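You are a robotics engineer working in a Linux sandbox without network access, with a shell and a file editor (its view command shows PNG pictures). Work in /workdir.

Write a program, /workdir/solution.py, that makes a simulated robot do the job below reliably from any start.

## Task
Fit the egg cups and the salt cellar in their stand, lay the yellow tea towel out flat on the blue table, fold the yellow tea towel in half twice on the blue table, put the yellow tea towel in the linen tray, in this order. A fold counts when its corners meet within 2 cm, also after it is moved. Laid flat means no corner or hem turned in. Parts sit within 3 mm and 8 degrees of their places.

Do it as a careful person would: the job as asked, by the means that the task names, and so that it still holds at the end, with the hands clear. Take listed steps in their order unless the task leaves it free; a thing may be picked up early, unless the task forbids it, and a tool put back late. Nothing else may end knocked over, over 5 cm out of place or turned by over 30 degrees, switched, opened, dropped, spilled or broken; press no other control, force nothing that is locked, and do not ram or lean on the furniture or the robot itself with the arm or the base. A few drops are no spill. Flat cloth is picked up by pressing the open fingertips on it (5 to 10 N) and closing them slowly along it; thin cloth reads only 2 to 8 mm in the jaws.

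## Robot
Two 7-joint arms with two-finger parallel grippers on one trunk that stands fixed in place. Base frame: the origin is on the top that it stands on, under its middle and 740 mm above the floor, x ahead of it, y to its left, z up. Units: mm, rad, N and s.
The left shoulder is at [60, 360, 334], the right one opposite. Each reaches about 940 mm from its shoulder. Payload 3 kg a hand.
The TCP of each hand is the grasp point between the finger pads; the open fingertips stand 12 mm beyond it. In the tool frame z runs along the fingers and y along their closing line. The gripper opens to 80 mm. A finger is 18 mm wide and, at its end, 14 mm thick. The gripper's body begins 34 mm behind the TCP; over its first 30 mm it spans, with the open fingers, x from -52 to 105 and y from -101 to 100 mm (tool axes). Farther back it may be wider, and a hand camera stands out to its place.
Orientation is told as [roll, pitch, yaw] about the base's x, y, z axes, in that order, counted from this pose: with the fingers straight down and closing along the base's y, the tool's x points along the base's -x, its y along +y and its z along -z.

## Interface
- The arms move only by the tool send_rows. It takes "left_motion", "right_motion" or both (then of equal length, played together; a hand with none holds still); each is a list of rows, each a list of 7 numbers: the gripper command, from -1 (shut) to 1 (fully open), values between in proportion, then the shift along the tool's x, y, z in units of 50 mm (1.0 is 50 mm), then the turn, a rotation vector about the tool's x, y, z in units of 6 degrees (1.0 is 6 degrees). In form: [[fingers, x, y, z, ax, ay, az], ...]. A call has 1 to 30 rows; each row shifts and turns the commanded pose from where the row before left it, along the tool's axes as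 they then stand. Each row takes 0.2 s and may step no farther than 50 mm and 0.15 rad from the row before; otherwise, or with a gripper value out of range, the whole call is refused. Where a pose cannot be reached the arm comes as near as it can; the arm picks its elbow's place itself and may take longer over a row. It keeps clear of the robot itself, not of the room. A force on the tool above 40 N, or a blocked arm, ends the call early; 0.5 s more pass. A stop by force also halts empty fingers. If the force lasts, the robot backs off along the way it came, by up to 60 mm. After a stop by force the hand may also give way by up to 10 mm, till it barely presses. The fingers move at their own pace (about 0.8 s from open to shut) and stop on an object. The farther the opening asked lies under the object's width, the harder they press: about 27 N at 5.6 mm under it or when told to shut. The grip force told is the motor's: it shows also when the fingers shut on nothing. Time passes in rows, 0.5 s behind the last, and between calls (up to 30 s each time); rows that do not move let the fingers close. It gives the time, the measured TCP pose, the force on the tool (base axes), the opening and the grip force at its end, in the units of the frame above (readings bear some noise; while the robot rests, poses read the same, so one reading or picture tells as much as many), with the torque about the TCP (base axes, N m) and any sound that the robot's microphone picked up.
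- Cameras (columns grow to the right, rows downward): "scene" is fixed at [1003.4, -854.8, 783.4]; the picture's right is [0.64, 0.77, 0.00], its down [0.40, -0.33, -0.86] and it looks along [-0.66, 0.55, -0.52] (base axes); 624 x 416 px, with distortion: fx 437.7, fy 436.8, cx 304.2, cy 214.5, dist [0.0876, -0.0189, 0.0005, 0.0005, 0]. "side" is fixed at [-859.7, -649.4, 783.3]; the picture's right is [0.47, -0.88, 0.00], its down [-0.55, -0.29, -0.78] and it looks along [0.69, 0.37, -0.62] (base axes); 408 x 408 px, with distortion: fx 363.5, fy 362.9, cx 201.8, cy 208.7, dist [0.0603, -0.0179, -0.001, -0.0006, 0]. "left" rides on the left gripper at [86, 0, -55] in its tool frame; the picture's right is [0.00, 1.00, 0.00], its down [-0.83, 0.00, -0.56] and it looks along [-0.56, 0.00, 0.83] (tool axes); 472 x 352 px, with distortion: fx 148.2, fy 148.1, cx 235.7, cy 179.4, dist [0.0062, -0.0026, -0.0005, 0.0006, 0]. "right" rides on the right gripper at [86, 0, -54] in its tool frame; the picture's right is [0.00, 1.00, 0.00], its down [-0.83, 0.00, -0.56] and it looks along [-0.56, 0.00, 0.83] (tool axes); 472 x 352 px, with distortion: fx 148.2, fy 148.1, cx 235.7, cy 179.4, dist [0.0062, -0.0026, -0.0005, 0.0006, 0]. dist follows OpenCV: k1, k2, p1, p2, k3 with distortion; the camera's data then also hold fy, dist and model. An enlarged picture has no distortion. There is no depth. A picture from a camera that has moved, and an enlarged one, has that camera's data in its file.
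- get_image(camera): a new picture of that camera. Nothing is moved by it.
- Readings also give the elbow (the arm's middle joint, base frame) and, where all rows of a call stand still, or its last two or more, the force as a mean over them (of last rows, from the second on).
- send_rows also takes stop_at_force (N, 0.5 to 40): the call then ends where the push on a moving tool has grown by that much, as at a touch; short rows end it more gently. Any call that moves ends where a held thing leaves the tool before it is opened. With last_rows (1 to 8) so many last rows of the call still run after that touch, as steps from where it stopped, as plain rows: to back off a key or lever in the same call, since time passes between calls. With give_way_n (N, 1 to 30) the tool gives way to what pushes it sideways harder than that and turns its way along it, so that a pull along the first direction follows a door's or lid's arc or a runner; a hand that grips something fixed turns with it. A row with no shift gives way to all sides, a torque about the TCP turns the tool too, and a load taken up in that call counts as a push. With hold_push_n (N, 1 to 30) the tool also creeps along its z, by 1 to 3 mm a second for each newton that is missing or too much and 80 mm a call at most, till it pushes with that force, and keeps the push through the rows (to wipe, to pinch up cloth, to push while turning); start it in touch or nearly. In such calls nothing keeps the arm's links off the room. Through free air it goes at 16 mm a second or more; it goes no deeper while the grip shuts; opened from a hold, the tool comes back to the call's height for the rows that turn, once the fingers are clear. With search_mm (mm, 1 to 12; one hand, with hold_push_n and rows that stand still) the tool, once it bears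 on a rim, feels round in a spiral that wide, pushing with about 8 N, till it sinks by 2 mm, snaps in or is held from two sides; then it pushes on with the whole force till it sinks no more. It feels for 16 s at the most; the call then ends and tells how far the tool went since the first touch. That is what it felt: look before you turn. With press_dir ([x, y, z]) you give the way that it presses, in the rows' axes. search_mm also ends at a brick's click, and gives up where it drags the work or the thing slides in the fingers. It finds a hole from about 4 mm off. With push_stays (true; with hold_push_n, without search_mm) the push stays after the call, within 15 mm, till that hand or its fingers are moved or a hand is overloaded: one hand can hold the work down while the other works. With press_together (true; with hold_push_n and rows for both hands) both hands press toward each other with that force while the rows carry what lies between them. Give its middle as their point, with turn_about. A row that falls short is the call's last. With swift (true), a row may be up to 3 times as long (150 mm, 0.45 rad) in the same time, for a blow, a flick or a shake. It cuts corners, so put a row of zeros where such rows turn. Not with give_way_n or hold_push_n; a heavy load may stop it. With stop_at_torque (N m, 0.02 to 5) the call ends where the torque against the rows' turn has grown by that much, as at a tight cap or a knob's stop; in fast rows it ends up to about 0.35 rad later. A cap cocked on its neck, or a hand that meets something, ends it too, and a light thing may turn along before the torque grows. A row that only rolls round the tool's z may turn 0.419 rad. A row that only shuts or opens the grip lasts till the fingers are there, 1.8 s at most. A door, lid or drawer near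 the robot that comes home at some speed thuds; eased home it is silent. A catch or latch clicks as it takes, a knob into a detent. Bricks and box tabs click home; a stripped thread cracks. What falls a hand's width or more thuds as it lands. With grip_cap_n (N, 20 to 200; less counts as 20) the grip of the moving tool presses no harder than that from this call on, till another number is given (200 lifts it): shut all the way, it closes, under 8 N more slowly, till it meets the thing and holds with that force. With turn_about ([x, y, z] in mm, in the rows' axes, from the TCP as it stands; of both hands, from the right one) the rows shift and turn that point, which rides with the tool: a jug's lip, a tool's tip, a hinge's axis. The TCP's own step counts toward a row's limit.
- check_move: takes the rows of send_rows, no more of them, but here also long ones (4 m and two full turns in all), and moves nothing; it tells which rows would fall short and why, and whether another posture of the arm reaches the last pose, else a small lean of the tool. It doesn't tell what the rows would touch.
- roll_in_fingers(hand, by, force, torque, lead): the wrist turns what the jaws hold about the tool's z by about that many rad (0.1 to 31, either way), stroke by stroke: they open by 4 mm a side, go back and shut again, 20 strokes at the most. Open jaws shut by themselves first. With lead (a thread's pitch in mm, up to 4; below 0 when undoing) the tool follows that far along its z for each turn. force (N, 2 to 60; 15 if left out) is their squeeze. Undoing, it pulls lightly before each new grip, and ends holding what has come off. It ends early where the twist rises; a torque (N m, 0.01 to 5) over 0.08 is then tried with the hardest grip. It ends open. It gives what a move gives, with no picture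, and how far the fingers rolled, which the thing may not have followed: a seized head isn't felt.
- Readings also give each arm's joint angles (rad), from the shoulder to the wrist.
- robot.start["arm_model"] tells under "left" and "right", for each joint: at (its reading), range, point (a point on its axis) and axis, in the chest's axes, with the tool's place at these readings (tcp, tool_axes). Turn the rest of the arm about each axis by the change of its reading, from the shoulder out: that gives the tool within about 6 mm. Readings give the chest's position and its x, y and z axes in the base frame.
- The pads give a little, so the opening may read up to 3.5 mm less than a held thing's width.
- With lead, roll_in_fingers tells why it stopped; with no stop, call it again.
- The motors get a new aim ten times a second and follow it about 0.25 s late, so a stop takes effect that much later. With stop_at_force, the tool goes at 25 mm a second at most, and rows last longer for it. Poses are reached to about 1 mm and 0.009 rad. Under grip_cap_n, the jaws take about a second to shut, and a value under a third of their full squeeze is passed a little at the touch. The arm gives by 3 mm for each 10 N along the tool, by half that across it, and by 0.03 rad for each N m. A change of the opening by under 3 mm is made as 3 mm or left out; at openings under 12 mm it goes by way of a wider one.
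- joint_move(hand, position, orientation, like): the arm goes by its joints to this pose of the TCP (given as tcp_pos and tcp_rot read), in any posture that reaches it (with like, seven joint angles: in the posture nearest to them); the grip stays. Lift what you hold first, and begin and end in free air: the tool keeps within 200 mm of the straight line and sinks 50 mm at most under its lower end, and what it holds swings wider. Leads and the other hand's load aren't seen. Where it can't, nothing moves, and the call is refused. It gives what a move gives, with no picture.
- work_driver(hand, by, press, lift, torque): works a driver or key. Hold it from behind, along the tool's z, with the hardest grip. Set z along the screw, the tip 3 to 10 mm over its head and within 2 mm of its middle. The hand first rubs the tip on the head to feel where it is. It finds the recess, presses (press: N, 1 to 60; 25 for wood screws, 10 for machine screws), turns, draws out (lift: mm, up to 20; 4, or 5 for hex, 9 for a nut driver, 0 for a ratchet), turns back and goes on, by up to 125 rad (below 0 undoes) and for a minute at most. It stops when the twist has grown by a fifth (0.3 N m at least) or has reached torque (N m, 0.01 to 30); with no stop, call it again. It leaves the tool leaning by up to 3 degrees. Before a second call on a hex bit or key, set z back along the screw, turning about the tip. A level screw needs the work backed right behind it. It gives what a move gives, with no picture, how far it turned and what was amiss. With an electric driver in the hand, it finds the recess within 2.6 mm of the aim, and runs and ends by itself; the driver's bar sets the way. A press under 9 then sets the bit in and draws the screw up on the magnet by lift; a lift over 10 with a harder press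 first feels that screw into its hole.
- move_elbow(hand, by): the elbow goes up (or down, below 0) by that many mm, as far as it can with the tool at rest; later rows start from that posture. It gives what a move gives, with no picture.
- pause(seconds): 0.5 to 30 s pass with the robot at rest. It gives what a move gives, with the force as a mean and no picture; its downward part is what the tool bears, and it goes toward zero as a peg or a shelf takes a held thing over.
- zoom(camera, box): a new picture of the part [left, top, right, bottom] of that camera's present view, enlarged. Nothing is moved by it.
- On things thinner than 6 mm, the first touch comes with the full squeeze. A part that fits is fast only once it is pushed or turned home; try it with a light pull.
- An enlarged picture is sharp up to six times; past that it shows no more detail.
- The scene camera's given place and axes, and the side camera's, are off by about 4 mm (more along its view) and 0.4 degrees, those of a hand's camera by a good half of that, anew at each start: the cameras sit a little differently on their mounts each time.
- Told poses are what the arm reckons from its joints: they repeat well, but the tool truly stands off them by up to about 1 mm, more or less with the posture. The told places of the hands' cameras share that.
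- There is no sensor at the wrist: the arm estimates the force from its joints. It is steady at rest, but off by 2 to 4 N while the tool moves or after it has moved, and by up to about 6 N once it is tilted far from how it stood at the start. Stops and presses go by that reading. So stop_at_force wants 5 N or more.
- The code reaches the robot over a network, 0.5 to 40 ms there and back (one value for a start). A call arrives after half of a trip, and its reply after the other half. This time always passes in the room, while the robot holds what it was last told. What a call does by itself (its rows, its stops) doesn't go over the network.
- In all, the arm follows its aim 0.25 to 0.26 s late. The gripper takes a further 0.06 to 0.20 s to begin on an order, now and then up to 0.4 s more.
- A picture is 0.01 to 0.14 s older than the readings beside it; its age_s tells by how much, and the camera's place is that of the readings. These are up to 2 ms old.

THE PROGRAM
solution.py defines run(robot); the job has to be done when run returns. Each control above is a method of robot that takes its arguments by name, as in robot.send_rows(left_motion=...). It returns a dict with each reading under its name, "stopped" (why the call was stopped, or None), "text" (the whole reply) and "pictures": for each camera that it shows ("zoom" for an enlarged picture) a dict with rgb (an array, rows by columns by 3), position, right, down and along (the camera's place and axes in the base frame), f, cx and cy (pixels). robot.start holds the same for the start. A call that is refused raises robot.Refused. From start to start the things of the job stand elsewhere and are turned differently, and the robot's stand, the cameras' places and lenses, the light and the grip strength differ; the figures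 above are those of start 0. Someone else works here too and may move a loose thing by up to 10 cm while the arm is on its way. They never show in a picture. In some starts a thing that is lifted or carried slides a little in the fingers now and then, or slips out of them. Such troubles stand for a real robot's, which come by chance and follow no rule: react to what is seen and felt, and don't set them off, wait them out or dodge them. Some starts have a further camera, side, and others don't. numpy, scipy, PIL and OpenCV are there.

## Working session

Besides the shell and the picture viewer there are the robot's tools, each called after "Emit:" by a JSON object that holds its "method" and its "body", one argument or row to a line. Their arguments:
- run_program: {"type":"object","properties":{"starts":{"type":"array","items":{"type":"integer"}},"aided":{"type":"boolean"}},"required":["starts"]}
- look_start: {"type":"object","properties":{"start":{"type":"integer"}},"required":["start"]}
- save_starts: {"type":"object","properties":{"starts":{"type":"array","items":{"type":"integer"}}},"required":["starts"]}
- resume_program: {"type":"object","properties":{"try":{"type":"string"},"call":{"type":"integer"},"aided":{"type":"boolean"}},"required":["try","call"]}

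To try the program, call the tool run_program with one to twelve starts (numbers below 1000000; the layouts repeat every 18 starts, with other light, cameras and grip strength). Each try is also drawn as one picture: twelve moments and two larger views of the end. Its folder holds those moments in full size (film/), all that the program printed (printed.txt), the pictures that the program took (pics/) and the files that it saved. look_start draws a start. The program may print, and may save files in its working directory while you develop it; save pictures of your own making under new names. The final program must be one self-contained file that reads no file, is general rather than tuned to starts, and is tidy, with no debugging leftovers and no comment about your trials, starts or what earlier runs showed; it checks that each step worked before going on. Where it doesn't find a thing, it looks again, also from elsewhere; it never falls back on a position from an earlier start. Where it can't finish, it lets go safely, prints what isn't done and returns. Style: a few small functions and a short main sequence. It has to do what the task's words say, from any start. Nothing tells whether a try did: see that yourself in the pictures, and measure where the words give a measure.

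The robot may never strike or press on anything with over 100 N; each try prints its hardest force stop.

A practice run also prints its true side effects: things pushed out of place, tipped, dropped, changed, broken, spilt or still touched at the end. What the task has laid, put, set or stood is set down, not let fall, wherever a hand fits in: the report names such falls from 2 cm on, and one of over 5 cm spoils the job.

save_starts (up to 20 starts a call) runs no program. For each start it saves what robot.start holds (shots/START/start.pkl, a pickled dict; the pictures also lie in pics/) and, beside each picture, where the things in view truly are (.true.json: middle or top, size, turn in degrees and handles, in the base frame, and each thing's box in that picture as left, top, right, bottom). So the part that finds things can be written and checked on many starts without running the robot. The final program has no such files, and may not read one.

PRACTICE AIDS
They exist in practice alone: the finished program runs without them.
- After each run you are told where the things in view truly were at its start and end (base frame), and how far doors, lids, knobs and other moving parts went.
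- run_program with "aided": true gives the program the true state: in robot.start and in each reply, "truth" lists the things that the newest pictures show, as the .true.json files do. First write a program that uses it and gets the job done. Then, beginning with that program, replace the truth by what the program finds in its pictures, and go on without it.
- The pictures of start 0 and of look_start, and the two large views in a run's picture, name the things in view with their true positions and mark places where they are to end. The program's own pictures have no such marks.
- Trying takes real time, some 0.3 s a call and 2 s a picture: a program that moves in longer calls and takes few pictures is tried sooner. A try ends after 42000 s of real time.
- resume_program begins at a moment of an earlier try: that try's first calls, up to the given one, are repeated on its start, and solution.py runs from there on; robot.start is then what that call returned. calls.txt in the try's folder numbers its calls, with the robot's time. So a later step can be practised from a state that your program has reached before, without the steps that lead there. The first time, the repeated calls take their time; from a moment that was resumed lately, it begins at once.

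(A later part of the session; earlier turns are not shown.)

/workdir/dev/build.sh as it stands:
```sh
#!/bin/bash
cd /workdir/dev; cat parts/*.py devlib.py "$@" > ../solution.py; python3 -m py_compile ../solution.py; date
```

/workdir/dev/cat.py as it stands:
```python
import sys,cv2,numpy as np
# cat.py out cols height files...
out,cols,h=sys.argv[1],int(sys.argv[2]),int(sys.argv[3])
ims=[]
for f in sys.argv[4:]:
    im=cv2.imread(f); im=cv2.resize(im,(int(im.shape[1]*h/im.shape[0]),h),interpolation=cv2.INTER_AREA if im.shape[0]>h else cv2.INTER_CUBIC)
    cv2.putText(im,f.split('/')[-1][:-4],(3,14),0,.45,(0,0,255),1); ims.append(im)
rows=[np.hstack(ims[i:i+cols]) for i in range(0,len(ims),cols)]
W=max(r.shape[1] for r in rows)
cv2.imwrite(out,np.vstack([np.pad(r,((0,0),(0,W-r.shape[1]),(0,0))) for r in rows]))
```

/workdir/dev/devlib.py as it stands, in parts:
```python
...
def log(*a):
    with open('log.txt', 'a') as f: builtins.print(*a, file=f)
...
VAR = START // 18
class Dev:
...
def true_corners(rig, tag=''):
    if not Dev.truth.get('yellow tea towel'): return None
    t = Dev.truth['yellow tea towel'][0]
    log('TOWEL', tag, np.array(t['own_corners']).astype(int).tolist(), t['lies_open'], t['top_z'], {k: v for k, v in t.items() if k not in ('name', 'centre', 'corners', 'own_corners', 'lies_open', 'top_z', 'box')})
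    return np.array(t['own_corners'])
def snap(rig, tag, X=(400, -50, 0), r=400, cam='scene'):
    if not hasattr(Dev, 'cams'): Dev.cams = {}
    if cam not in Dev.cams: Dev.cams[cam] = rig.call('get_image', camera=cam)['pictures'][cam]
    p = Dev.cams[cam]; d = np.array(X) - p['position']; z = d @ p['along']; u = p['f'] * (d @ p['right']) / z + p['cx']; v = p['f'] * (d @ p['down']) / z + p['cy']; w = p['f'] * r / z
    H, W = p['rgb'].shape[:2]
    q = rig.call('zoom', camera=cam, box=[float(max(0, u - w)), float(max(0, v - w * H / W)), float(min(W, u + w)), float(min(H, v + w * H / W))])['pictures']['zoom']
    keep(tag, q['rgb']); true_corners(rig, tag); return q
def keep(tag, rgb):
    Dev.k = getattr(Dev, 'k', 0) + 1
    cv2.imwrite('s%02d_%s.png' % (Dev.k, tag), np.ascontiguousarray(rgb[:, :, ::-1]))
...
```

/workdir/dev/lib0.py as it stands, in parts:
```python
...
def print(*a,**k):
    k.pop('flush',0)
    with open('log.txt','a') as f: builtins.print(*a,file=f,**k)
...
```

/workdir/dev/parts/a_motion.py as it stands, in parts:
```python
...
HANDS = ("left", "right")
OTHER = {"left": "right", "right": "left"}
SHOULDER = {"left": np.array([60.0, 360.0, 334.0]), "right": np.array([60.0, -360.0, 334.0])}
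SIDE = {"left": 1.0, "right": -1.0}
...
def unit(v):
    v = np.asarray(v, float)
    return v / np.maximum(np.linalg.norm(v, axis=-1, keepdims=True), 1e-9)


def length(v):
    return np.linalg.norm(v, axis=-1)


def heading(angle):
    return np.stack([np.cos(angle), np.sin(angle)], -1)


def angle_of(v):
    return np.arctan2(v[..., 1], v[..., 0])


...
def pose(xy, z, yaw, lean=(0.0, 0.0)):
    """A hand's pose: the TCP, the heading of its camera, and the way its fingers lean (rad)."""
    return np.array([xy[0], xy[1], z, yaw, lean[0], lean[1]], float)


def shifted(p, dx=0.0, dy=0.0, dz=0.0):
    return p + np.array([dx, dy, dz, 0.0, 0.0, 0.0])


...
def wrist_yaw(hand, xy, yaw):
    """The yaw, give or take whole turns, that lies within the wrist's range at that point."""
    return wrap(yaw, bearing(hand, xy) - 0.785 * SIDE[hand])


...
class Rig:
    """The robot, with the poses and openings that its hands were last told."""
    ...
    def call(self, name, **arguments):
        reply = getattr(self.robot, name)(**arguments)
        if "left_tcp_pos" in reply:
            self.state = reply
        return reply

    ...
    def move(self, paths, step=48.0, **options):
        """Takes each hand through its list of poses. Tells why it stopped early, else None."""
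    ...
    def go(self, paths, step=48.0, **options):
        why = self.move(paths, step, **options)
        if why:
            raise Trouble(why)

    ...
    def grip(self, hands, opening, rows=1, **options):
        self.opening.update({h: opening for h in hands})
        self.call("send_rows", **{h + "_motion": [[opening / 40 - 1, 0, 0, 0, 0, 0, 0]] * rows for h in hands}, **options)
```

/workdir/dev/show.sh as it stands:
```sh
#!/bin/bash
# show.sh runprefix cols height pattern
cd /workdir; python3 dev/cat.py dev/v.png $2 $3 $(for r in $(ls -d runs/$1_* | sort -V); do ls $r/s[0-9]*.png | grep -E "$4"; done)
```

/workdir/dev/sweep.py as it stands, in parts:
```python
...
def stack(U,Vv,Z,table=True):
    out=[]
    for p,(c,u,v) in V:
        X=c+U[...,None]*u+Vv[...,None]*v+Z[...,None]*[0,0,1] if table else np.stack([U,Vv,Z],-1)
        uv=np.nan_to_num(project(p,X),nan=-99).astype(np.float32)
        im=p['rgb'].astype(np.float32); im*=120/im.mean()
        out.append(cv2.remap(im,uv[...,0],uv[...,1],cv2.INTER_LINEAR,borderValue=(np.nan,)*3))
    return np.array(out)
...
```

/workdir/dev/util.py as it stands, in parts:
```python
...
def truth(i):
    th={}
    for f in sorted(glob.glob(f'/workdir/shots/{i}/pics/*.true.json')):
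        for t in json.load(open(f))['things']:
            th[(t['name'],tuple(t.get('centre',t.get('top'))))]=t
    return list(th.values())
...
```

View /workdir/runs/008_start2/film.png

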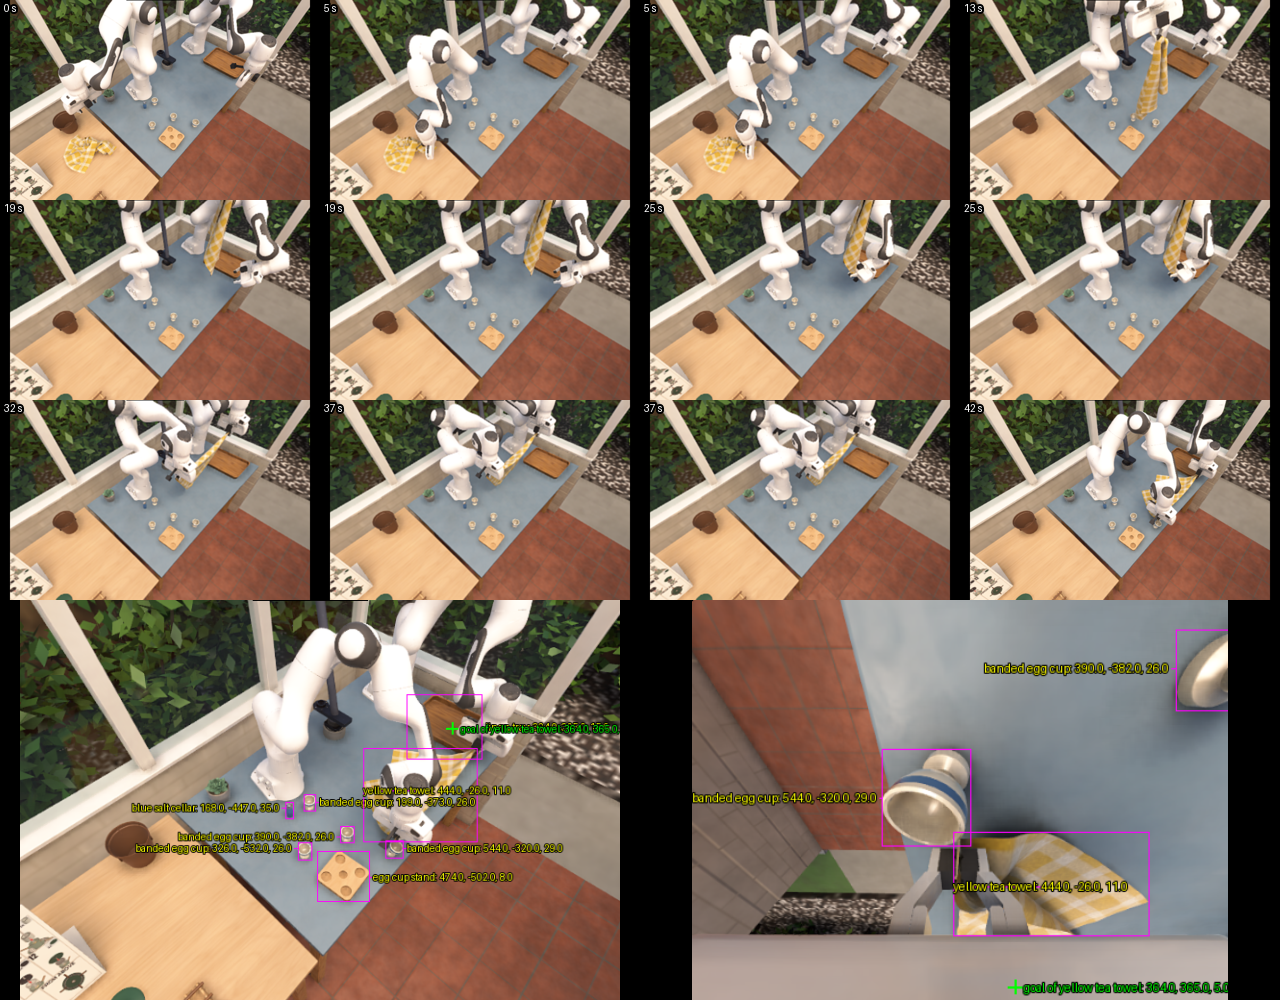

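```bash
cd /workdir/dev; cat place.py | head -50; cat > lay.py <<'E'
from util import *
import sys
def R(a): a=np.radians(a); return np.array([[np.cos(a),-np.sin(a)],[np.sin(a),np.cos(a)]])
def layout(i):
    T=truth(i); g=lambda n:[t for t in T if t['name']==n]
    return T,g
if __name__=='__main__':
  T,g=layout(0)
  for t in T: print({k:v for k,v in t.items() if k not in('box',)})
E
python3 lay.py | cut -c1-330
```

```text
from util import *
from scipy.ndimage import distance_transform_edt as edt
def rect(c,size,yaw):
    a=np.radians(yaw); u=np.array([np.cos(a),np.sin(a)]); v=np.array([-u[1],u[0]])
    return np.array([np.array(c[:2])+u*size[0]/2*i+v*size[1]/2*j for i,j in((-1,-1),(1,-1),(1,1),(-1,1))])
res=4; x0,y0=-500,-800; N=(400,430)
f=lambda P:np.round((np.array(P)-[x0,y0])/res)[...,::-1].astype(np.int32)
ims=[]
for i in range(18):
    T={t['name']:t for t in truth(i)}
    m=np.zeros(N,np.uint8); t=T['blue table']; cv2.fillPoly(m,[f(rect(t['top'],t['size'],t['yaw']))],1)
    t=T['egg cup stand']; cv2.fillPoly(m,[f(rect(t['centre'],t['size'],t['yaw']))],0)
    t=T['linen tray inside']; cv2.fillPoly(m,[f(rect(t['top'],(235,325),t['yaw']))],0)
    cv2.circle(m,tuple(map(int,f([0,0]))),12,0,-1)
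    for y in(-360,360):
        cv2.fillPoly(m,[f(rect([-10,y],(160,190),0))],0); cv2.circle(m,tuple(map(int,f([60,y]))),20,0,-1)
    D=(edt(m)-edt(1-m))*res
    per=np.array([(a,b) for a in np.linspace(-250,250,21) for b in(-150,0,150)]+[(a,b) for a in(-250,250) for b in np.linspace(-150,150,13)])
    cor=np.array([(-250,-150),(250,-150),(250,150),(-250,150)])
    C=np.stack(np.meshgrid(np.arange(200,500,5),np.arange(-350,300,5)),-1).reshape(-1,2)
    best=[]
    for yaw in range(-90,90,5):
        a=np.radians(yaw); R=np.array([[np.cos(a),-np.sin(a)],[np.sin(a),np.cos(a)]])
        P=C[:,None]+per@R.T; ij=f(P); cl=D[ij[...,1].clip(0,399),ij[...,0].clip(0,429)].min(1)
        K=C[:,None]+cor@R.T
        dm=np.linalg.norm(K,axis=-1).min(1); db=np.minimum(np.linalg.norm(K-[60,360],axis=-1),np.linalg.norm(K-[60,-360],axis=-1)).min(1)
        sc=np.minimum(cl,np.minimum((dm-110)/2,(db-150)/2)); k=sc.argmax(); best.append((sc[k],yaw,C[k],cl[k],dm[k],db[k],K[k]))
    best.sort(key=lambda b:-b[0]); b=best[0]
    print(i,[(int(b[0]),b[1],b[2].tolist(),int(b[3]),int(b[4]),int(b[5])) for b in best[:1]],' '.join('%d:%d'%(b[1],b[0]) for b in sorted(best,key=lambda b:b[1]) if b[0]>8))
    im=np.dstack([m*200,m*150,m*100]).astype(np.uint8); cv2.polylines(im,[f(b[6])],True,(0,255,255),2)
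    im=cv2.resize(im[::-1,::-1].copy(),None,fx=.55,fy=.55); cv2.putText(im,str(i),(3,14),0,.5,(0,0,255)); ims.append(im)
cv2.imwrite('v.png',np.vstack([np.hstack(ims[k*6:k*6+6]) for k in range(3)]))
p=loadpic('../runs/002_start2/pics/002_zoom.png')
cv2.imwrite('v2.png',ortho(p,474-90,474+90,-502-90,-502+90,0.3,16)[:,:,::-1])
{'name': 'egg cup stand', 'centre': [225.0, -326.0, 8.0], 'size': [132.0, 132.0, 16.0], 'yaw': -30.0, 'tilt': 0, 'foot_top_z': [0.0, 16.0]}
{'name': 'banded egg cup', 'centre': [159.0, -10.0, 26.0], 'size': [46.0, 43.0, 52.0], 'yaw': -59.0, 'tilt': 0, 'foot_top_z': [0.0, 52.0]}
{'name': 'banded egg cup', 'centre': [192.0, -157.0, 26.0], 'size': [46.0, 43.0, 52.0], 'yaw': -21.0, 'tilt': 0, 'foot_top_z': [0.0, 52.0]}
{'name': 'banded egg cup', 'centre': [43.0, -106.0, 26.0], 'size': [46.0, 43.0, 52.0], 'yaw': 57.0, 'tilt': 0, 'foot_top_z': [0.0, 52.0]}
{'name': 'banded egg cup', 'centre': [66.0, -198.0, 26.0], 'size': [46.0, 43.0, 52.0], 'yaw': 20.0, 'tilt': 0, 'foot_top_z': [0.0, 52.0]}
{'name': 'blue salt cellar', 'centre': [386.0, -87.0, 35.0], 'size': [29.0, 29.0, 70.0], 'yaw': 143.0, 'tilt': 0, 'foot_top_z': [0.0, 70.0]}
{'name': 'yellow tea towel', 'centre': [-385.0, -485.0, 20.0], 'corners': [[-399.0, -640.0, 1.0], [-231.0, -452.0, 1.0], [-489.0, -415.0, 20.0], [-536.0, -567.0, 14.0]], 'top_z': 72.0, 'own_corners': [[-231.0, -452.0, 1.0], [-343.0, -502.0, 1.0], [-403.0, -473.0, 42.0], [-399.0, -640.0, 1.0]], 'lies_open': 0.25}
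{'name': 'blue table', 'top': [290.0, 134.0, 0.0], 'size': [1250.0, 750.0], 'yaw': -135.0}
{'name': 'linen tray inside', 'top': [587.0, 361.0, 5.0], 'size': [219.0, 309.0], 'yaw': -141.0}
```

```bash
cd /workdir/dev; cat > lay.py <<'E'
from util import *
def hd(a): return np.array([np.cos(a),np.sin(a)])
def rect(c,size,yaw):
    u=hd(np.radians(yaw)); v=np.array([-u[1],u[0]])
    return np.array([np.array(c[:2])+u*size[0]/2*i+v*size[1]/2*j for i,j in((-1,-1),(1,-1),(1,1),(-1,1))])
def layout(i):
    T=truth(i); D={}
    for t in T: D.setdefault(t['name'],[]).append(t)
    t=D['blue table'][0]; u=-hd(np.radians(t['yaw'])); return D,np.array(t['top'][:2]),u,np.array([u[1],-u[0]])
if __name__=='__main__':
  ims=[]; s=.24
  for i in range(18):
    D,c,u,v=layout(i); F=lambda P:(np.asarray(P)[...,:2]-c)@np.stack([u,v],1)
    px=lambda P:np.round((F(P)+[1150,540])*s).astype(np.int32)
    im=np.full((int(950*s),int(1900*s),3),255,np.uint8)
    t=D['blue table'][0]; cv2.fillPoly(im,[px(rect(t['top'],t['size'],t['yaw']))],(230,200,170))
    st=D['egg cup stand'][0]; cv2.fillPoly(im,[px(rect(st['centre'],st['size'],st['yaw']))],(90,170,230))
    tr=D['linen tray inside'][0]; cv2.fillPoly(im,[px(rect(tr['top'],(235,325),tr['yaw']))],(40,90,160))
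    for k in D['banded egg cup']: cv2.circle(im,tuple(map(int,px(k['centre']))),int(22*s),(0,0,0),-1)
    cv2.circle(im,tuple(map(int,px(D['blue salt cellar'][0]['centre']))),int(15*s),(255,0,0),-1)
    cv2.circle(im,tuple(map(int,px([0,0]))),int(45*s),(80,80,80),2)
    for y in(-360,360): cv2.circle(im,tuple(map(int,px([60,y]))),int(74*s),(80,80,80),2); cv2.circle(im,tuple(map(int,px([60,y]))),int(280*s),(180,180,180),1)
    tw=D['yellow tea towel'][0]; cv2.polylines(im,[px(tw['corners'])],True,(0,200,220),1); cv2.circle(im,tuple(map(int,px(tw['own_corners'][0]))),3,(0,0,255),-1)
    cv2.putText(im,str(i),(3,14),0,.5,(0,0,255)); ims.append(im)
    S=F(rect(st['centre'],st['size'],st['yaw'])); Tt=F(rect(tr['top'],(235,325),tr['yaw']))
    print(i,'stand',F(st['centre']).round(),'umax %d'%S[:,0].max(),'tray',F(tr['top']).round(),'rot %d'%((tr['yaw']-t['yaw']+90)%180-90),'umin %d umax %d'%(Tt[:,0].min(),Tt[:,0].max()),'gap %d'%(Tt[:,0].min()-S[:,0].max()),'mast',F([0,0]).round(), 'c0',F(tw['own_corners'][0]).round())
  cv2.imwrite('v.png',np.vstack([np.hstack(ims[k*3:k*3+3]) for k in range(6)]))
E
python3 lay.py
```

```text
0 stand [-371.  279.] umax -290 tray [371.  49.] rot -6 umin 236 umax 504 gap 527 mast [-300. -110.] c0 [-783.   46.]
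1 stand [-417.  222.] umax -350 tray [371.  82.] rot -10 umin 226 umax 514 gap 576 mast [-350.  -60.] c0 [-767.   45.]
2 stand [-402.  264.] umax -330 tray [465. 151.] rot 1 umin 344 umax 585 gap 675 mast [ 100. -210.] c0 [-688.   40.]
3 stand [-398.  265.] umax -318 tray [371.  54.] rot -6 umin 236 umax 504 gap 555 mast [-350.  -60.] c0 [-692.   -9.]
4 stand [-440.  238.] umax -364 tray [309. 152.] rot -12 umin 160 umax 457 gap 524 mast [ 100. -210.] c0 [-706.   24.]
5 stand [-342.  266.] umax -266 tray [363. 127.] rot -15 umin 207 umax 519 gap 474 mast [-300. -110.] c0 [-699.   43.]
6 stand [-343.  263.] umax -271 tray [440. 141.] rot 7 umin 303 umax 576 gap 575 mast [ 100. -210.] c0 [-806.   51.]
7 stand [-309.  235.] umax -215 tray [397.  76.] rot 18 umin 235 umax 559 gap 451 mast [-300. -110.] c0 [-802.   23.]
8 stand [-336.  272.] umax -255 tray [303. 105.] rot -8 umin 164 umax 441 gap 419 mast [ 100. -210.] c0 [-802.   41.]
9 stand [-375.  285.] umax -290 tray [453. 160.] rot 5 umin 321 umax 583 gap 612 mast [-350.  -60.] c0 [-767.  -22.]
10 stand [-414.  230.] umax -345 tray [390. 124.] rot -2 umin 266 umax 512 gap 611 mast [-350.  -60.] c0 [-711.   18.]
11 stand [-438.  252.] umax -346 tray [400. 132.] rot 6 umin 266 umax 533 gap 612 mast [ 100. -210.] c0 [-757.   32.]
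12 stand [-392.  293.] umax -310 tray [305. 110.] rot 9 umin 163 umax 446 gap 474 mast [-350.  -60.] c0 [-791.   57.]
13 stand [-409.  300.] umax -328 tray [341. 156.] rot -23 umin 169 umax 512 gap 498 mast [ 100. -210.] c0 [-730.  101.]
14 stand [-414.  234.] umax -337 tray [366.  71.] rot 0 umin 248 umax 483 gap 585 mast [-350.  -60.] c0 [-692.   69.]
15 stand [-373.  287.] umax -305 tray [425.  62.] rot 17 umin 265 umax 584 gap 570 mast [-300. -110.] c0 [-705.   23.]
16 stand [-403.  251.] umax -312 tray [364.  98.] rot -3 umin 238 umax 489 gap 550 mast [ 100. -210.] c0 [-688.   16.]
17 stand [-364.  266.] umax -298 tray [380. 162.] rot 25 umin 204 umax 555 gap 502 mast [ 100. -210.] c0 [-751.   62.]
```

View /workdir/dev/v.png

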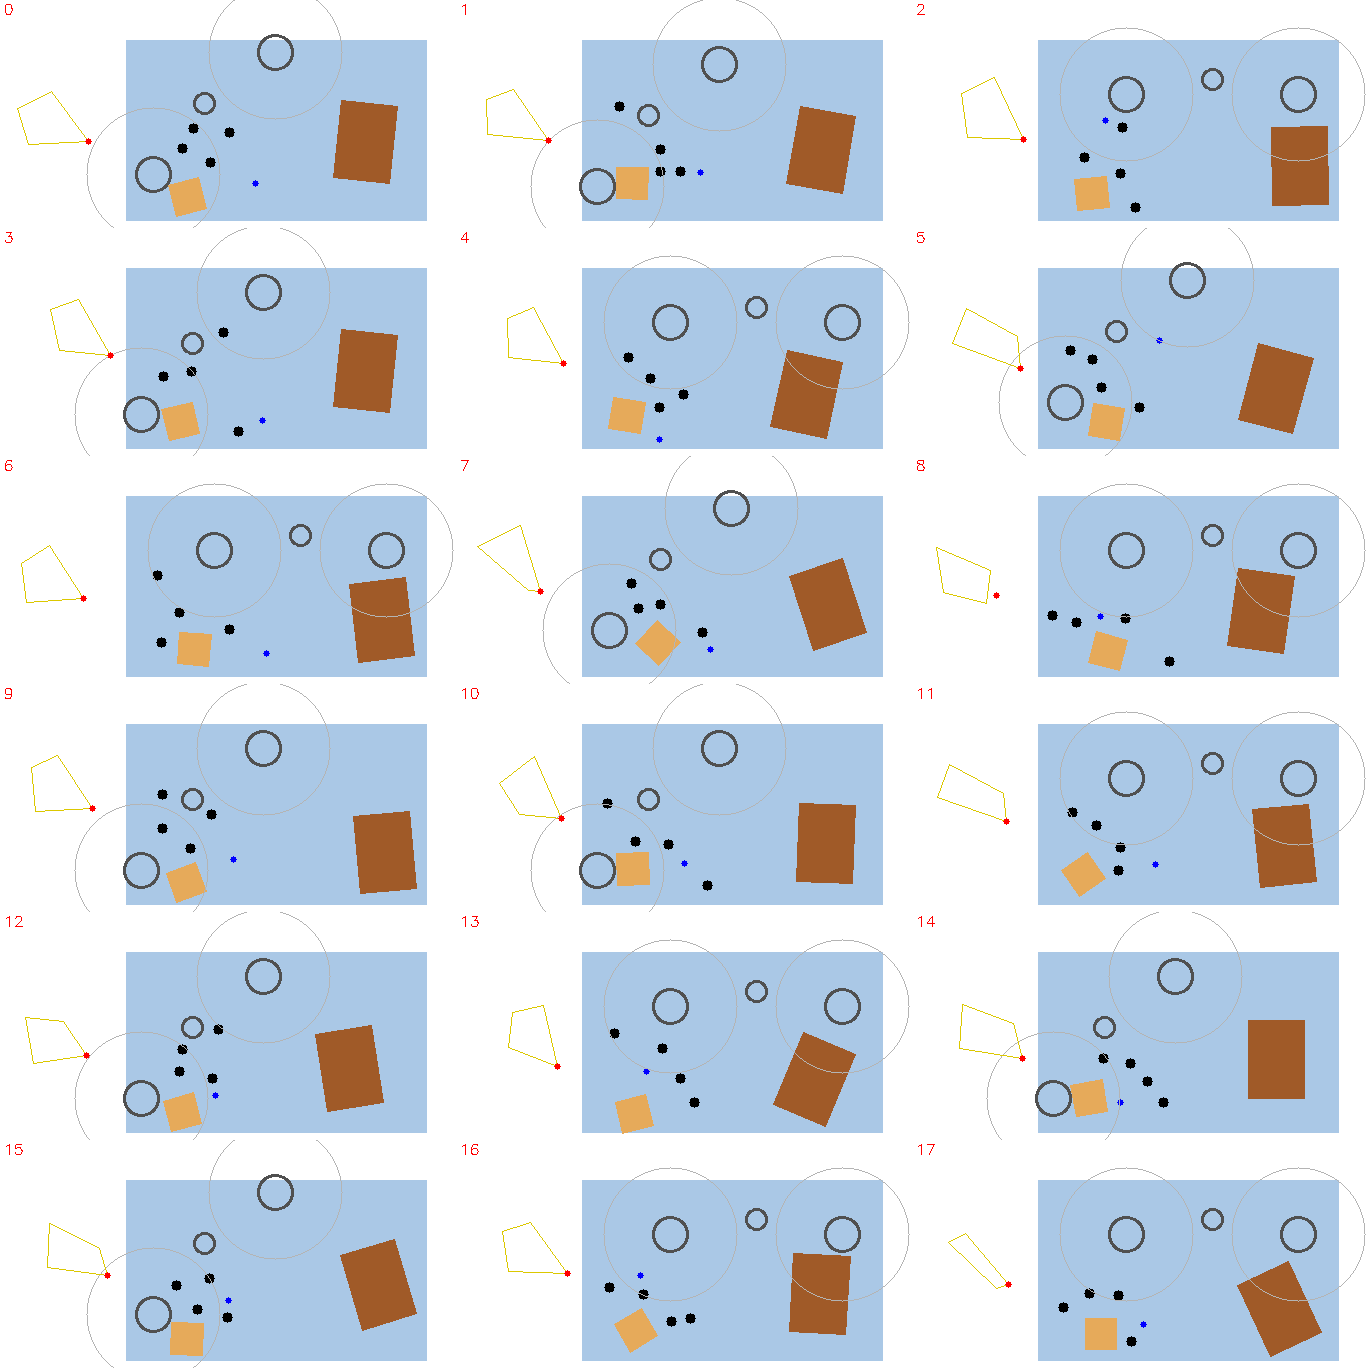

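```bash
cd /workdir/dev; cat > x_common.py <<'E'
def at_ease(hand,xy,z,yaw,square=False):
    out=np.asarray(xy,float)-SHOULDER[hand][:2]; r=length(out)
    lean=unit(out)*(np.clip((np.hypot(r,z-127)-690)/250,0,1)-np.clip((330-r)/260,0,.6))
    if square: lean=heading(yaw)*(lean@heading(yaw))
    return pose(xy,z,wrist_yaw(hand,xy,yaw),lean)
def pinch(rig,spots,w=40,layers=1,dz=0):
    P={h:at_ease(h,p,0,y,True) for h,(p,y) in spots.items()}
    P={h:shifted(p,dz=12*np.cos(length(p[4:]))+9*np.sin(length(p[4:]))-1.1+1.4*layers+dz) for h,p in P.items()}
    rig.opening.update({h:w for h in spots})
    rig.go({h:[shifted(p,dz=70),shifted(p,dz=8),p] for h,p in P.items()})
    rig.grip(spots,0,2)
def pic(rig,h,tag):
    p=rig.call('get_image',camera=h)['pictures'][h]; keep(tag,p['rgb']); return p
def stretch(rig,d,more,force=5):
    L,R=rig.aim['left'],rig.aim['right']
    why=rig.move({'left':[shifted(L,*(d*more/2))],'right':[shifted(R,*(-d*more/2))]},step=10,stop_at_force=force)
    log('span',length(rig.aim['left'][:3]-rig.aim['right'][:3]),why)
def elbows(rig,hands=HANDS):
    for h in hands: rig.call('move_elbow',hand=h,by=200)
def look(rig,tag,X=(420,-10,0),r=330):
    snap(rig,tag,X,r); return np.array(Dev.truth['yellow tea towel'][0]['own_corners'])
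def away(rig,hands=HANDS):
    rig.go({h:[shifted(rig.aim[h],dz=70),at_ease(h,(400,330*SIDE[h]),300,0)] for h in hands})
def to_diag(rig):
    tw=Dev.truth['yellow tea towel'][0]
    c=np.array(tw['own_corners'][0])[:2]; d=unit(np.array(tw['centre'])[:2]-c); p=c+d*22; yaw=wrist_yaw('right',p,angle_of(d))
    hd=np.radians(-110); e=heading(hd); T=np.array([380.,-60])
    rig.go({'right':[pose(p,200,yaw)],'left':[pose(T-e*260,300,hd,e*.6)]})
    pinch(rig,{'right':(p,yaw)})
    rig.go({'right':[pose(p,690,yaw,(0,-.3)),pose((480,-480),720,-0.6,(.4,-.1)),pose(T,770,1.2,(.4,.4))]})
    rig.go({'left':[pose(T-e*150,215,hd,e*1.2)]}); rig.call('pause',seconds=1.5); pic(rig,'left','air2'); c=true_corners(rig)
    rig.opening['left']=80; z=c[2,2]+20
    rig.go({'left':[pose(c[2,:2]-e*90,z,hd,e*1.5),pose(c[2,:2]+e*3,z,hd,e*1.5)]},step=35)
    rig.grip(['left'],0,2)
    rig.go({'left':[pose((400,120),300,-1.57,(0,-.7)),pose((380,245),330,-1.57)],'right':[pose((400,-200),620,1.57,(.2,.2)),pose((380,-255),330,1.57)]})
    elbows(rig); stretch(rig,Y,70)
Y=np.array([0,1.]); X=np.array([1.,0])
E
cat > e8.py <<'E'
@guarded
def run(robot):
    rig=Rig(robot); to_diag(rig)
    ys={h:rig.aim[h][1]-6*SIDE[h] for h in HANDS}
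    rig.go({h:[at_ease(h,(x,ys[h]),z,-1.57*SIDE[h]) for x,z in [(290,300),(300,265),(420,170),(545,75)]] for h in HANDS},step=32)
    c=look(rig,'dlaid'); elbows(rig)
    h,k,n=('left',3,(0,2)) if VAR%2==0 else ('right',1,(2,0))
    rig.go({h:[shifted(rig.aim[h],dx=-10,dy=-25*SIDE[h],dz=-25)]}); rig.grip([h],40); rig.go({h:[shifted(rig.aim[h],dz=100)]}); c=look(rig,'drel')
    b=unit(unit(c[0,:2]-c[k,:2])+unit(c[2,:2]-c[k,:2])); p=c[k,:2]+22*b
    rig.go({h:[at_ease(h,p,160,angle_of(b))]}); pinch(rig,{h:(p,angle_of(b))})
    rig.go({g:[shifted(rig.aim[g],dz=120),pose((450,-12+210*SIDE[g]),380,-.785*SIDE[g])] for g in HANDS})
    elbows(rig); stretch(rig,Y,80); look(rig,'long',(450,0,200),400)
    ys={h:rig.aim[h][1]-1.5*SIDE[h] for h in HANDS}
    prof=[(640,350),(640,220),(540,190),(330,50),(288,18)] if VAR%4<2 else [(600,320),(560,270),(335,45),(288,18)]
    rig.go({h:[at_ease(h,(x,ys[h]),z,-.785*SIDE[h]) for x,z in prof] for h in HANDS},step=32)
    look(rig,'laid'); rig.grip(HANDS,40); away(rig); elbows(rig); c=look(rig,'flat')
    # fold 1
    c=c[:,:2]; o=np.argsort(c[:,0]); near={h:max(c[o[:2]],key=lambda p:p[1]*SIDE[h]) for h in HANDS}; far={h:max(c[o[2:]],key=lambda p:p[1]*SIDE[h]) for h in HANDS}
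    src,dst=(far,near) if VAR%4==3 else (near,far)
    e={h:unit(dst[h]-src[h]) for h in HANDS}; w={h:unit(src[OTHER[h]]-src[h]) for h in HANDS}
    yaw={h:angle_of([e[h]+w[h],e[h],w[h],e[h]+w[h]][VAR%4]) for h in HANDS}
    ie,iw=[(16,16),(12,24),(16,14),(16,16)][VAR%4]
    S={h:src[h]+e[h]*ie+w[h]*iw for h in HANDS}; D={h:dst[h]-e[h]*ie+w[h]*iw for h in HANDS}
    rig.go({h:[at_ease(h,S[h],120,yaw[h],True)] for h in HANDS}); pinch(rig,{h:(S[h],yaw[h]) for h in HANDS})
    rig.go({h:[at_ease(h,S[h]+(D[h]-S[h])*t,z,yaw[h]) for t,z in[(.04,40),(.25,95),(.5,115),(.75,90),(.96,40),(1,20)]] for h in HANDS},step=25)
    look(rig,'f1held'); rig.grip(HANDS,40); away(rig); elbows(rig); c=look(rig,'f1')
    # fold 2
    c=c[:,:2]; back=unit(src['left']-dst['left'])*72
    a=c[c[:,1]>0].mean(0)+back; b=c[c[:,1]<0].mean(0)+back; e=unit(b-a); h='left'; yaw=angle_of(e)+(1.57 if VAR%2 else 0)
    S=a+e*18; D=b-e*18
    rig.go({'right':[at_ease('right',(300,-600),350,0)]})
    rig.go({h:[at_ease(h,S,120,yaw,True)]}); pinch(rig,{h:(S,yaw)},layers=2)
    rig.go({h:[at_ease(h,S+(D-S)*t,z,yaw) for t,z in[(.04,50),(.25,150),(.5,190),(.75,140),(.96,50),(1,24)]]},step=25)
    look(rig,'f2held'); rig.grip([h],40); away(rig,[h]); c=look(rig,'f2')
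E
./build.sh x_common.py e8.py
```

```text
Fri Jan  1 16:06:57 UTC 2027
```

Emit:
{"method": "run_program", "body": {
  "starts": [2,20,38,56],
  "aided": true
}}

```text
start 2: the program ran to its end; ended at 62 s after 32 calls; force stops 1, the hardest at 57 N; side effects: linen tray is still touched; drying towel is still touched; picture: runs/009_start2/film.png
truly, at the start (base frame, mm): egg cup stand middle [474.0, -502.0, 8.0], turned 95.0 degrees; banded egg cup middle [326.0, -532.0, 26.0], turned 41.0 degrees; banded egg cup middle [531.0, -319.0, 26.0], turned 13.0 degrees; banded egg cup middle [199.0, -373.0, 26.0], turned -37.0 degrees; banded egg cup middle [390.0, -382.0, 26.0], turned -21.0 degrees; blue salt cellar middle [168.0, -447.0, 35.0], turned 1.0 degrees; yellow tea towel middle [144.0, -906.0, 22.0], its own corners [[250.0, -788.0, 1.0], [199.0, -888.0, 1.0], [-10.0, -908.0, 1.0], [239.0, -1020.0, 1.0]], 25% lying open; blue table top [210.0, -100.0, 0.0], turned -90.0 degrees; linen tray inside top [361.0, 365.0, 5.0], turned -89.0 degrees; plastic plant pot middle [-85.0, -910.0, 60.0], turned -90.0 degrees; succulent middle [-85.0, -570.0, 53.0], turned 160.0 degrees
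truly, at the end (base frame, mm): egg cup stand middle [474.0, -502.0, 8.0], turned 95.0 degrees; banded egg cup middle [326.0, -532.0, 26.0], turned 41.0 degrees; banded egg cup middle [531.0, -319.0, 26.0], turned 13.0 degrees; banded egg cup middle [199.0, -373.0, 26.0], turned -37.0 degrees; banded egg cup middle [390.0, -382.0, 26.0], turned -21.0 degrees; blue salt cellar middle [168.0, -447.0, 35.0], turned 1.0 degrees; yellow tea towel middle [541.0, -240.0, -44.0], its own corners [[306.0, -270.0, 41.0], [587.0, -306.0, 1.0], [574.0, -293.0, -270.0], [624.0, -147.0, -172.0]], 19% lying open; blue table top [210.0, -100.0, 0.0], turned -90.0 degrees; linen tray inside top [361.0, 365.0, 5.0], turned -89.0 degrees; linen tray middle [361.0, 365.0, 15.0], turned 91.0 degrees
EXC Trouble('stopped in row 26 (left hand): the force on the tool passed its limit at 57 N (the readings are from after the stop); the commanded pose is now the measured one')

start 20: the program ran to its end; ended at 58 s after 32 calls; force stops 2, the hardest at 60 N; side effects: linen tray is still touched; drying towel is still touched; picture: runs/009_start20/film.png
truly, at the start (base frame, mm): egg cup stand middle [474.0, -502.0, 8.0], turned 95.0 degrees; banded egg cup middle [326.0, -532.0, 26.0], turned 41.0 degrees; banded egg cup middle [531.0, -319.0, 26.0], turned 13.0 degrees; banded egg cup middle [199.0, -373.0, 26.0], turned -37.0 degrees; banded egg cup middle [390.0, -382.0, 26.0], turned -21.0 degrees; blue salt cellar middle [168.0, -447.0, 35.0], turned 1.0 degrees; yellow tea towel middle [144.0, -906.0, 22.0], its own corners [[250.0, -788.0, 1.0], [199.0, -888.0, 1.0], [-10.0, -908.0, 1.0], [239.0, -1020.0, 1.0]], 25% lying open; blue table top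 [210.0, -100.0, 0.0], turned -90.0 degrees; linen tray inside top [361.0, 365.0, 5.0], turned -89.0 degrees; plastic plant pot middle [-85.0, -910.0, 60.0], turned -90.0 degrees; succulent middle [-85.0, -570.0, 53.0], turned 160.0 degrees
truly, at the end (base frame, mm): egg cup stand middle [474.0, -502.0, 8.0], turned 95.0 degrees; banded egg cup middle [326.0, -532.0, 26.0], turned 41.0 degrees; banded egg cup middle [531.0, -319.0, 26.0], turned 13.0 degrees; banded egg cup middle [199.0, -373.0, 26.0], turned -37.0 degrees; banded egg cup middle [390.0, -382.0, 26.0], turned -21.0 degrees; blue salt cellar middle [168.0, -447.0, 35.0], turned 1.0 degrees; yellow tea towel middle [522.0, 144.0, 7.0], its own corners [[517.0, -114.0, 1.0], [416.0, 222.0, 1.0], [305.0, 250.0, 34.0], [582.0, 216.0, 19.0]], 36% lying open; blue table top [210.0, -100.0, 0.0], turned -90.0 degrees; linen tray inside top [361.0, 366.0, 5.0], turned -89.0 degrees; linen tray middle [361.0, 366.0, 15.0], turned 91.0 degrees
EXC Trouble('stopped in row 26 (left hand): the force on the tool passed its limit at 60 N (the readings are from after the stop); the commanded pose is now the measured one')

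start 38: the program ran to its end; ended at 58 s after 32 calls; force stops 2, the hardest at 53 N; side effects: drying towel is still touched; picture: runs/009_start38/film.png
truly, at the start (base frame, mm): egg cup stand middle [474.0, -502.0, 8.0], turned 95.0 degrees; banded egg cup middle [326.0, -532.0, 26.0], turned 41.0 degrees; banded egg cup middle [531.0, -319.0, 26.0], turned 13.0 degrees; banded egg cup middle [199.0, -373.0, 26.0], turned -37.0 degrees; banded egg cup middle [390.0, -382.0, 26.0], turned -21.0 degrees; blue salt cellar middle [168.0, -447.0, 35.0], turned 1.0 degrees; yellow tea towel middle [144.0, -906.0, 22.0], its own corners [[250.0, -788.0, 1.0], [199.0, -888.0, 1.0], [-10.0, -908.0, 1.0], [239.0, -1020.0, 1.0]], 25% lying open; blue table top [210.0, -100.0, 0.0], turned -90.0 degrees; linen tray inside top [361.0, 365.0, 5.0], turned -89.0 degrees; plastic plant pot middle [-85.0, -910.0, 60.0], turned -90.0 degrees; succulent middle [-85.0, -570.0, 53.0], turned 160.0 degrees
truly, at the end (base frame, mm): egg cup stand middle [474.0, -502.0, 8.0], turned 95.0 degrees; banded egg cup middle [326.0, -532.0, 26.0], turned 41.0 degrees; banded egg cup middle [531.0, -319.0, 26.0], turned 13.0 degrees; banded egg cup middle [199.0, -373.0, 26.0], turned -37.0 degrees; banded egg cup middle [390.0, -382.0, 26.0], turned -21.0 degrees; blue salt cellar middle [168.0, -447.0, 35.0], turned 1.0 degrees; yellow tea towel middle [504.0, -200.0, 13.0], its own corners [[315.0, -273.0, 40.0], [604.0, -165.0, 3.0], [525.0, 31.0, 8.0], [380.0, -209.0, 1.0]], 29% lying open; blue table top [210.0, -100.0, 0.0], turned -90.0 degrees; linen tray inside top [360.0, 365.0, 5.0], turned -89.0 degrees; linen tray middle [360.0, 365.0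, 15.0], turned 91.0 degrees
EXC Trouble('stopped in row 21 (left hand): the force on the tool passed its limit at 40 N (the readings are from after the stop); the commanded pose is now the measured one')

start 56: the program ran to its end; ended at 44 s after 25 calls; force stops 1, the hardest at 59 N; side effects: drying towel is still touched; picture: runs/009_start56/film.png
truly, at the start (base frame, mm): egg cup stand middle [474.0, -502.0, 8.0], turned 95.0 degrees; banded egg cup middle [326.0, -532.0, 26.0], turned 41.0 degrees; banded egg cup middle [531.0, -319.0, 26.0], turned 13.0 degrees; banded egg cup middle [199.0, -373.0, 26.0], turned -37.0 degrees; banded egg cup middle [390.0, -382.0, 26.0], turned -21.0 degrees; blue salt cellar middle [168.0, -447.0, 35.0], turned 1.0 degrees; yellow tea towel middle [144.0, -906.0, 22.0], its own corners [[250.0, -788.0, 1.0], [199.0, -888.0, 1.0], [-10.0, -908.0, 1.0], [239.0, -1020.0, 1.0]], 25% lying open; blue table top [210.0, -100.0, 0.0], turned -90.0 degrees; linen tray inside top [361.0, 365.0, 5.0], turned -89.0 degrees; plastic plant pot middle [-85.0, -910.0, 60.0], turned -90.0 degrees; succulent middle [-85.0, -570.0, 53.0], turned 160.0 degrees
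truly, at the end (base frame, mm): egg cup stand middle [474.0, -502.0, 8.0], turned 95.0 degrees; banded egg cup middle [326.0, -532.0, 26.0], turned 41.0 degrees; banded egg cup middle [531.0, -319.0, 26.0], turned 13.0 degrees; banded egg cup middle [199.0, -373.0, 26.0], turned -37.0 degrees; banded egg cup middle [390.0, -382.0, 26.0], turned -21.0 degrees; blue salt cellar middle [168.0, -447.0, 35.0], turned 1.0 degrees; yellow tea towel middle [475.0, -13.0, 9.0], its own corners [[580.0, -299.0, 2.0], [281.0, -126.0, 4.0], [545.0, 292.0, 62.0], [338.0, 95.0, 1.0]], 58% lying open; blue table top [210.0, -100.0, 0.0], turned -90.0 degrees; linen tray inside top [361.0, 365.0, 5.0], turned -89.0 degrees; linen tray middle [361.0, 365.0, 15.0], turned 91.0 degrees
EXC Trouble('stopped in row 5 (right hand): the force on the tool passed its limit at 59 N (the readings are from after the stop); the commanded pose is now the measured one')
```

```bash
cd /workdir; cat > dev/lg.sh <<'E'
#!/bin/bash
# lg.sh rundir from-line-regex : short log
grep -v '^  ' /workdir/runs/$1/log.txt | sed -E 's/ q\[[^]]*\] e\[[^]]*\]//g; s/send_rows/rows/; s/\.0([] ,])/\1/g; s/ -0([] ,])/ 0\1/g' | awk "/$2/{f=1} f" | cut -c1-${3:-250}
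E
chmod +x dev/lg.sh; for s in 2 20 38 56; do echo == $s; dev/lg.sh 009_start$s dlaid | grep -v -E 'move_elbo|^$|Trace|run_path'; done; dev/show.sh 009 5 250 'dlaid|drel|long'
```

```text
== 2
TOWEL dlaid [[546, -301, 72], [290, -121, 2], [535, 287, 52], [309, 111, 1]] 0.56 81 {}
#20 rows r2 t 41.4 l [534.7 248.6 49.1 -89.8 -0.1 0.2] F[0.4, -0.5, -0.9] w2.9/6.3 
#21 rows r3 t 42.5 l [534.9 248.6 49.2 -89.8 -0.1 0.1] F[0.5, 0, -0.5] w40.0/0.1 
#22 rows r3 t 43.6 l [535.2 249.2 149.6 -89.8 -0.1 0.1] F[0.2, -1.2, -0.8] w40.0/0 
TOWEL drel [[545, -301, 72], [290, -121, 2], [533, 282, 1], [310, 111, 1]] 0.57 81 {}
#24 rows r8 t 46.2 l [331.8 107.4 159.9 -11.2 0.1 0] F[0.6, -1.2, 2.1] w40.0/0.1 
#25 rows r5 t 47.7 l [332 106.4 13.9 -11.5 0.1 -0.1] F[-2, 2.7, 10] w40.0/0.2 
#26 rows r8 t 49.9 l [331.6 106.4 14.2 -11.5 0 0.2] F[1.9, -0.3, 8.7] w0.0/20.4 
#27 rows r10 t 52.5 l [450.8 198.4 379.8 -45.1 -0.1 -0.1] F[-0.3, -0.5, -0.4] w0.0/20.6 r [449.3 -221.2 382.1 45.1 0.4 0] F[-0.2, 0.9, -0.9] w2.9/25.9 
#30 rows r6 t 56.5 l [450.6 238.4 379.8 -45 -0.2 -0.2] F[-1, -0.8, -0.1] w0.0/20.4 r [449.3 -261.4 381.1 45.1 0.4 0] F[1.1, 2, -1.8] w2.9/26 
span 500 None
TOWEL long [[438, -273, 376], [464, -285, 80], [591, 22, -45], [321, -91, 1]] 0.25 385 {}
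#32 rows r21 t 62.2 l [320.2 236.4 42.7 -45.1 -8.2 4.3] F[-1.1, 3.3, 4.1] w0.0/20.7 r [317.7 -258.3 41.9 44.9 -10.6 -4.2] F[-0.5, -0.5, -1.7] w2.9/25.2 stopped in row 26 (left hand): the force on the tool passed its limit at 57 N (the reading
REAL 203
== 20
TOWEL dlaid [[545, -305, 73], [297, -125, 1], [545, 293, 60], [313, 108, 1]] 0.56 87 {}
#20 rows r3 t 37.2 r [534.7 -258.1 50.9 90.1 0 -0.1] F[-0.6, -3.5, -0.1] w2.3/37 
#21 rows r4 t 38.3 r [534.7 -258.1 50.9 90.1 0 -0.1] F[-0.6, -3.4, -0.1] w40.3/0 
#22 rows r4 t 39.4 r [534.3 -258.1 150.7 90.1 -0.1 -0.1] F[2.8, -3.1, -0.4] w40.3/0.1 
TOWEL drel [[578, -290, 1], [297, -125, 1], [545, 292, 60], [313, 108, 1]] 0.58 88 {}
#24 rows r9 t 42 r [318 -119.5 160.7 14 0 0.1] F[-0.4, -2.7, -1.1] w40.3/0 
#25 rows r7 t 43.6 r [317.6 -119.7 14.4 14.5 0.1 -0.1] F[-0.2, -5.2, 0.4] w40.3/0.1 
#26 rows r10 t 45.9 r [317.7 -119.5 14.9 14.6 0.1 -0.2] F[0.7, -5.1, 0.8] w0.0/0 stopped in row 1 (right hand): the force on the tool passed its limit at 56 N (the reading
#27 rows r11 t 48.6 l [449.9 196.6 378.6 -45.4 -0.2 0] F[-0.4, 1.5, -0.8] w1.8/33.9 r [450.1 -221.2 381.8 45.3 -0.2 -0.1] F[1.8, -3.1, -0.9] w0.0/0 
#30 rows r7 t 52.4 l [450 237.4 378.8 -45 -0.2 0.2] F[-0.6, 1.6, -0.4] w1.8/33.4 r [449.7 -261.5 382.2 45.1 -0.2 0] F[1.1, -2.1, -1.1] w0.0/0 
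span 500 None
TOWEL long [[561, -126, 1], [297, 96, 1], [436, 251, 366], [450, 270, 85]] 0.33 392 {}
#32 rows r19 t 58.1 l [319.7 235.9 42.7 -45.5 -8.4 4.2] F[-0.4, 1.3, -0.1] w1.8/34 r [319 -260.3 42.9 45.3 -10.5 -4.7] F[-0.4, -3.3, -1.2] w0.0/0 stopped in row 26 (left hand): the force on the tool passed its limit at 60 N (the reading
REAL 196
== 38
TOWEL dlaid [[546, -302, 71], [286, -147, 2], [533, 287, 36], [333, 103, 1]] 0.56 87 {}
#20 rows r3 t 37.1 l [534.6 249.2 49.8 -90 -0.1 0] F[0.2, 1.3, -0.2] w1.8/40.8 
#21 rows r4 t 38.3 l [534.6 249.1 49.9 -90 -0.1 0] F[0.5, 1.2, -0.3] w39.8/0.2 
#22 rows r4 t 39.4 l [534.7 249.3 150.3 -90 0 0] F[0.2, 0.3, -1.6] w39.8/0.1 
TOWEL drel [[546, -302, 72], [286, -147, 2], [524, 268, 37], [334, 102, 1]] 0.57 87 {}
#24 rows r8 t 41.9 l [355.7 97.9 159.3 -10.3 -0.1 0.1] F[1.8, 0.8, -0.2] w39.8/0.1 
#25 rows r6 t 43.4 l [356.2 97.5 14.4 -10.6 -0.2 0] F[-0.5, 0.9, 5.7] w39.8/0 
#26 rows r14 t 47.3 l [356 97.8 14.2 -10.6 -0.2 -0.1] F[0.6, 2, 4.9] w1.1/0 stopped in row 1 (left hand): the force on the tool passed its limit at 53 N (the readings
#27 rows r9 t 49.7 l [451.3 199.1 381.4 -45.1 -0.1 -0.1] F[0, 0.1, 0.6] w1.1/0.1 r [449.1 -220.5 380.1 45.3 0.2 -0.4] F[1.1, 0.4, -1.1] w2.6/40.8 
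#30 rows r6 t 53.7 l [451 239.3 381 -45 -0.1 -0.1] F[1.8, -1.3, 0.7] w1.1/0 r [449.6 -261.5 380.2 45.3 0.2 -0.4] F[0.1, 0.7, -0.7] w2.6/40.9 
span 500 None
TOWEL long [[438, -274, 376], [434, -183, 87], [543, 36, 6], [346, -162, 1]] 0.22 388 {}
#32 rows r18 t 58.4 l [327.7 235.7 42.9 -44.8 -7.1 3.5] F[0.4, 0.8, 1.5] w1.1/0.7 r [327 -260.3 41 45.3 -8.8 -4.1] F[0.5, -1.4, 0.8] w2.6/40.7 stopped in row 21 (left hand): the force on the tool passed its limit at 40 N (the reading
REAL 196
== 56
TOWEL dlaid [[546, -309, 66], [280, -126, 6], [545, 292, 62], [338, 95, 1]] 0.55 91 {}
#20 rows r3 t 37.1 r [535.1 -258.8 50.1 89.9 0.2 -0.1] F[-0.6, -0.1, -0.2] w2.5/43.1 
#21 rows r3 t 38.2 r [534.8 -258.4 49.8 90 0.2 -0.1] F[-0.8, 0.1, -0.3] w40.3/0.1 
#22 rows r3 t 39.3 r [534.4 -258.7 149.8 89.9 0.2 -0.1] F[-1.4, -0.5, -0.4] w40.3/0 
TOWEL drel [[580, -299, 2], [281, -125, 6], [545, 292, 62], [338, 95, 1]] 0.58 91 {}
#24 rows r8 t 41.8 r [302.3 -119.4 159.1 13.6 0.3 0.1] F[-2.1, 0.2, -0.9] w40.3/0.1 
#25 rows r7 t 43.9 r [302.7 -119.9 14.5 13.9 0.2 0] F[-1.6, -0.3, 0.1] w40.3/0.2 stopped in row 5 (right hand): the force on the tool passed its limit at 59 N (the reading
REAL 150
```

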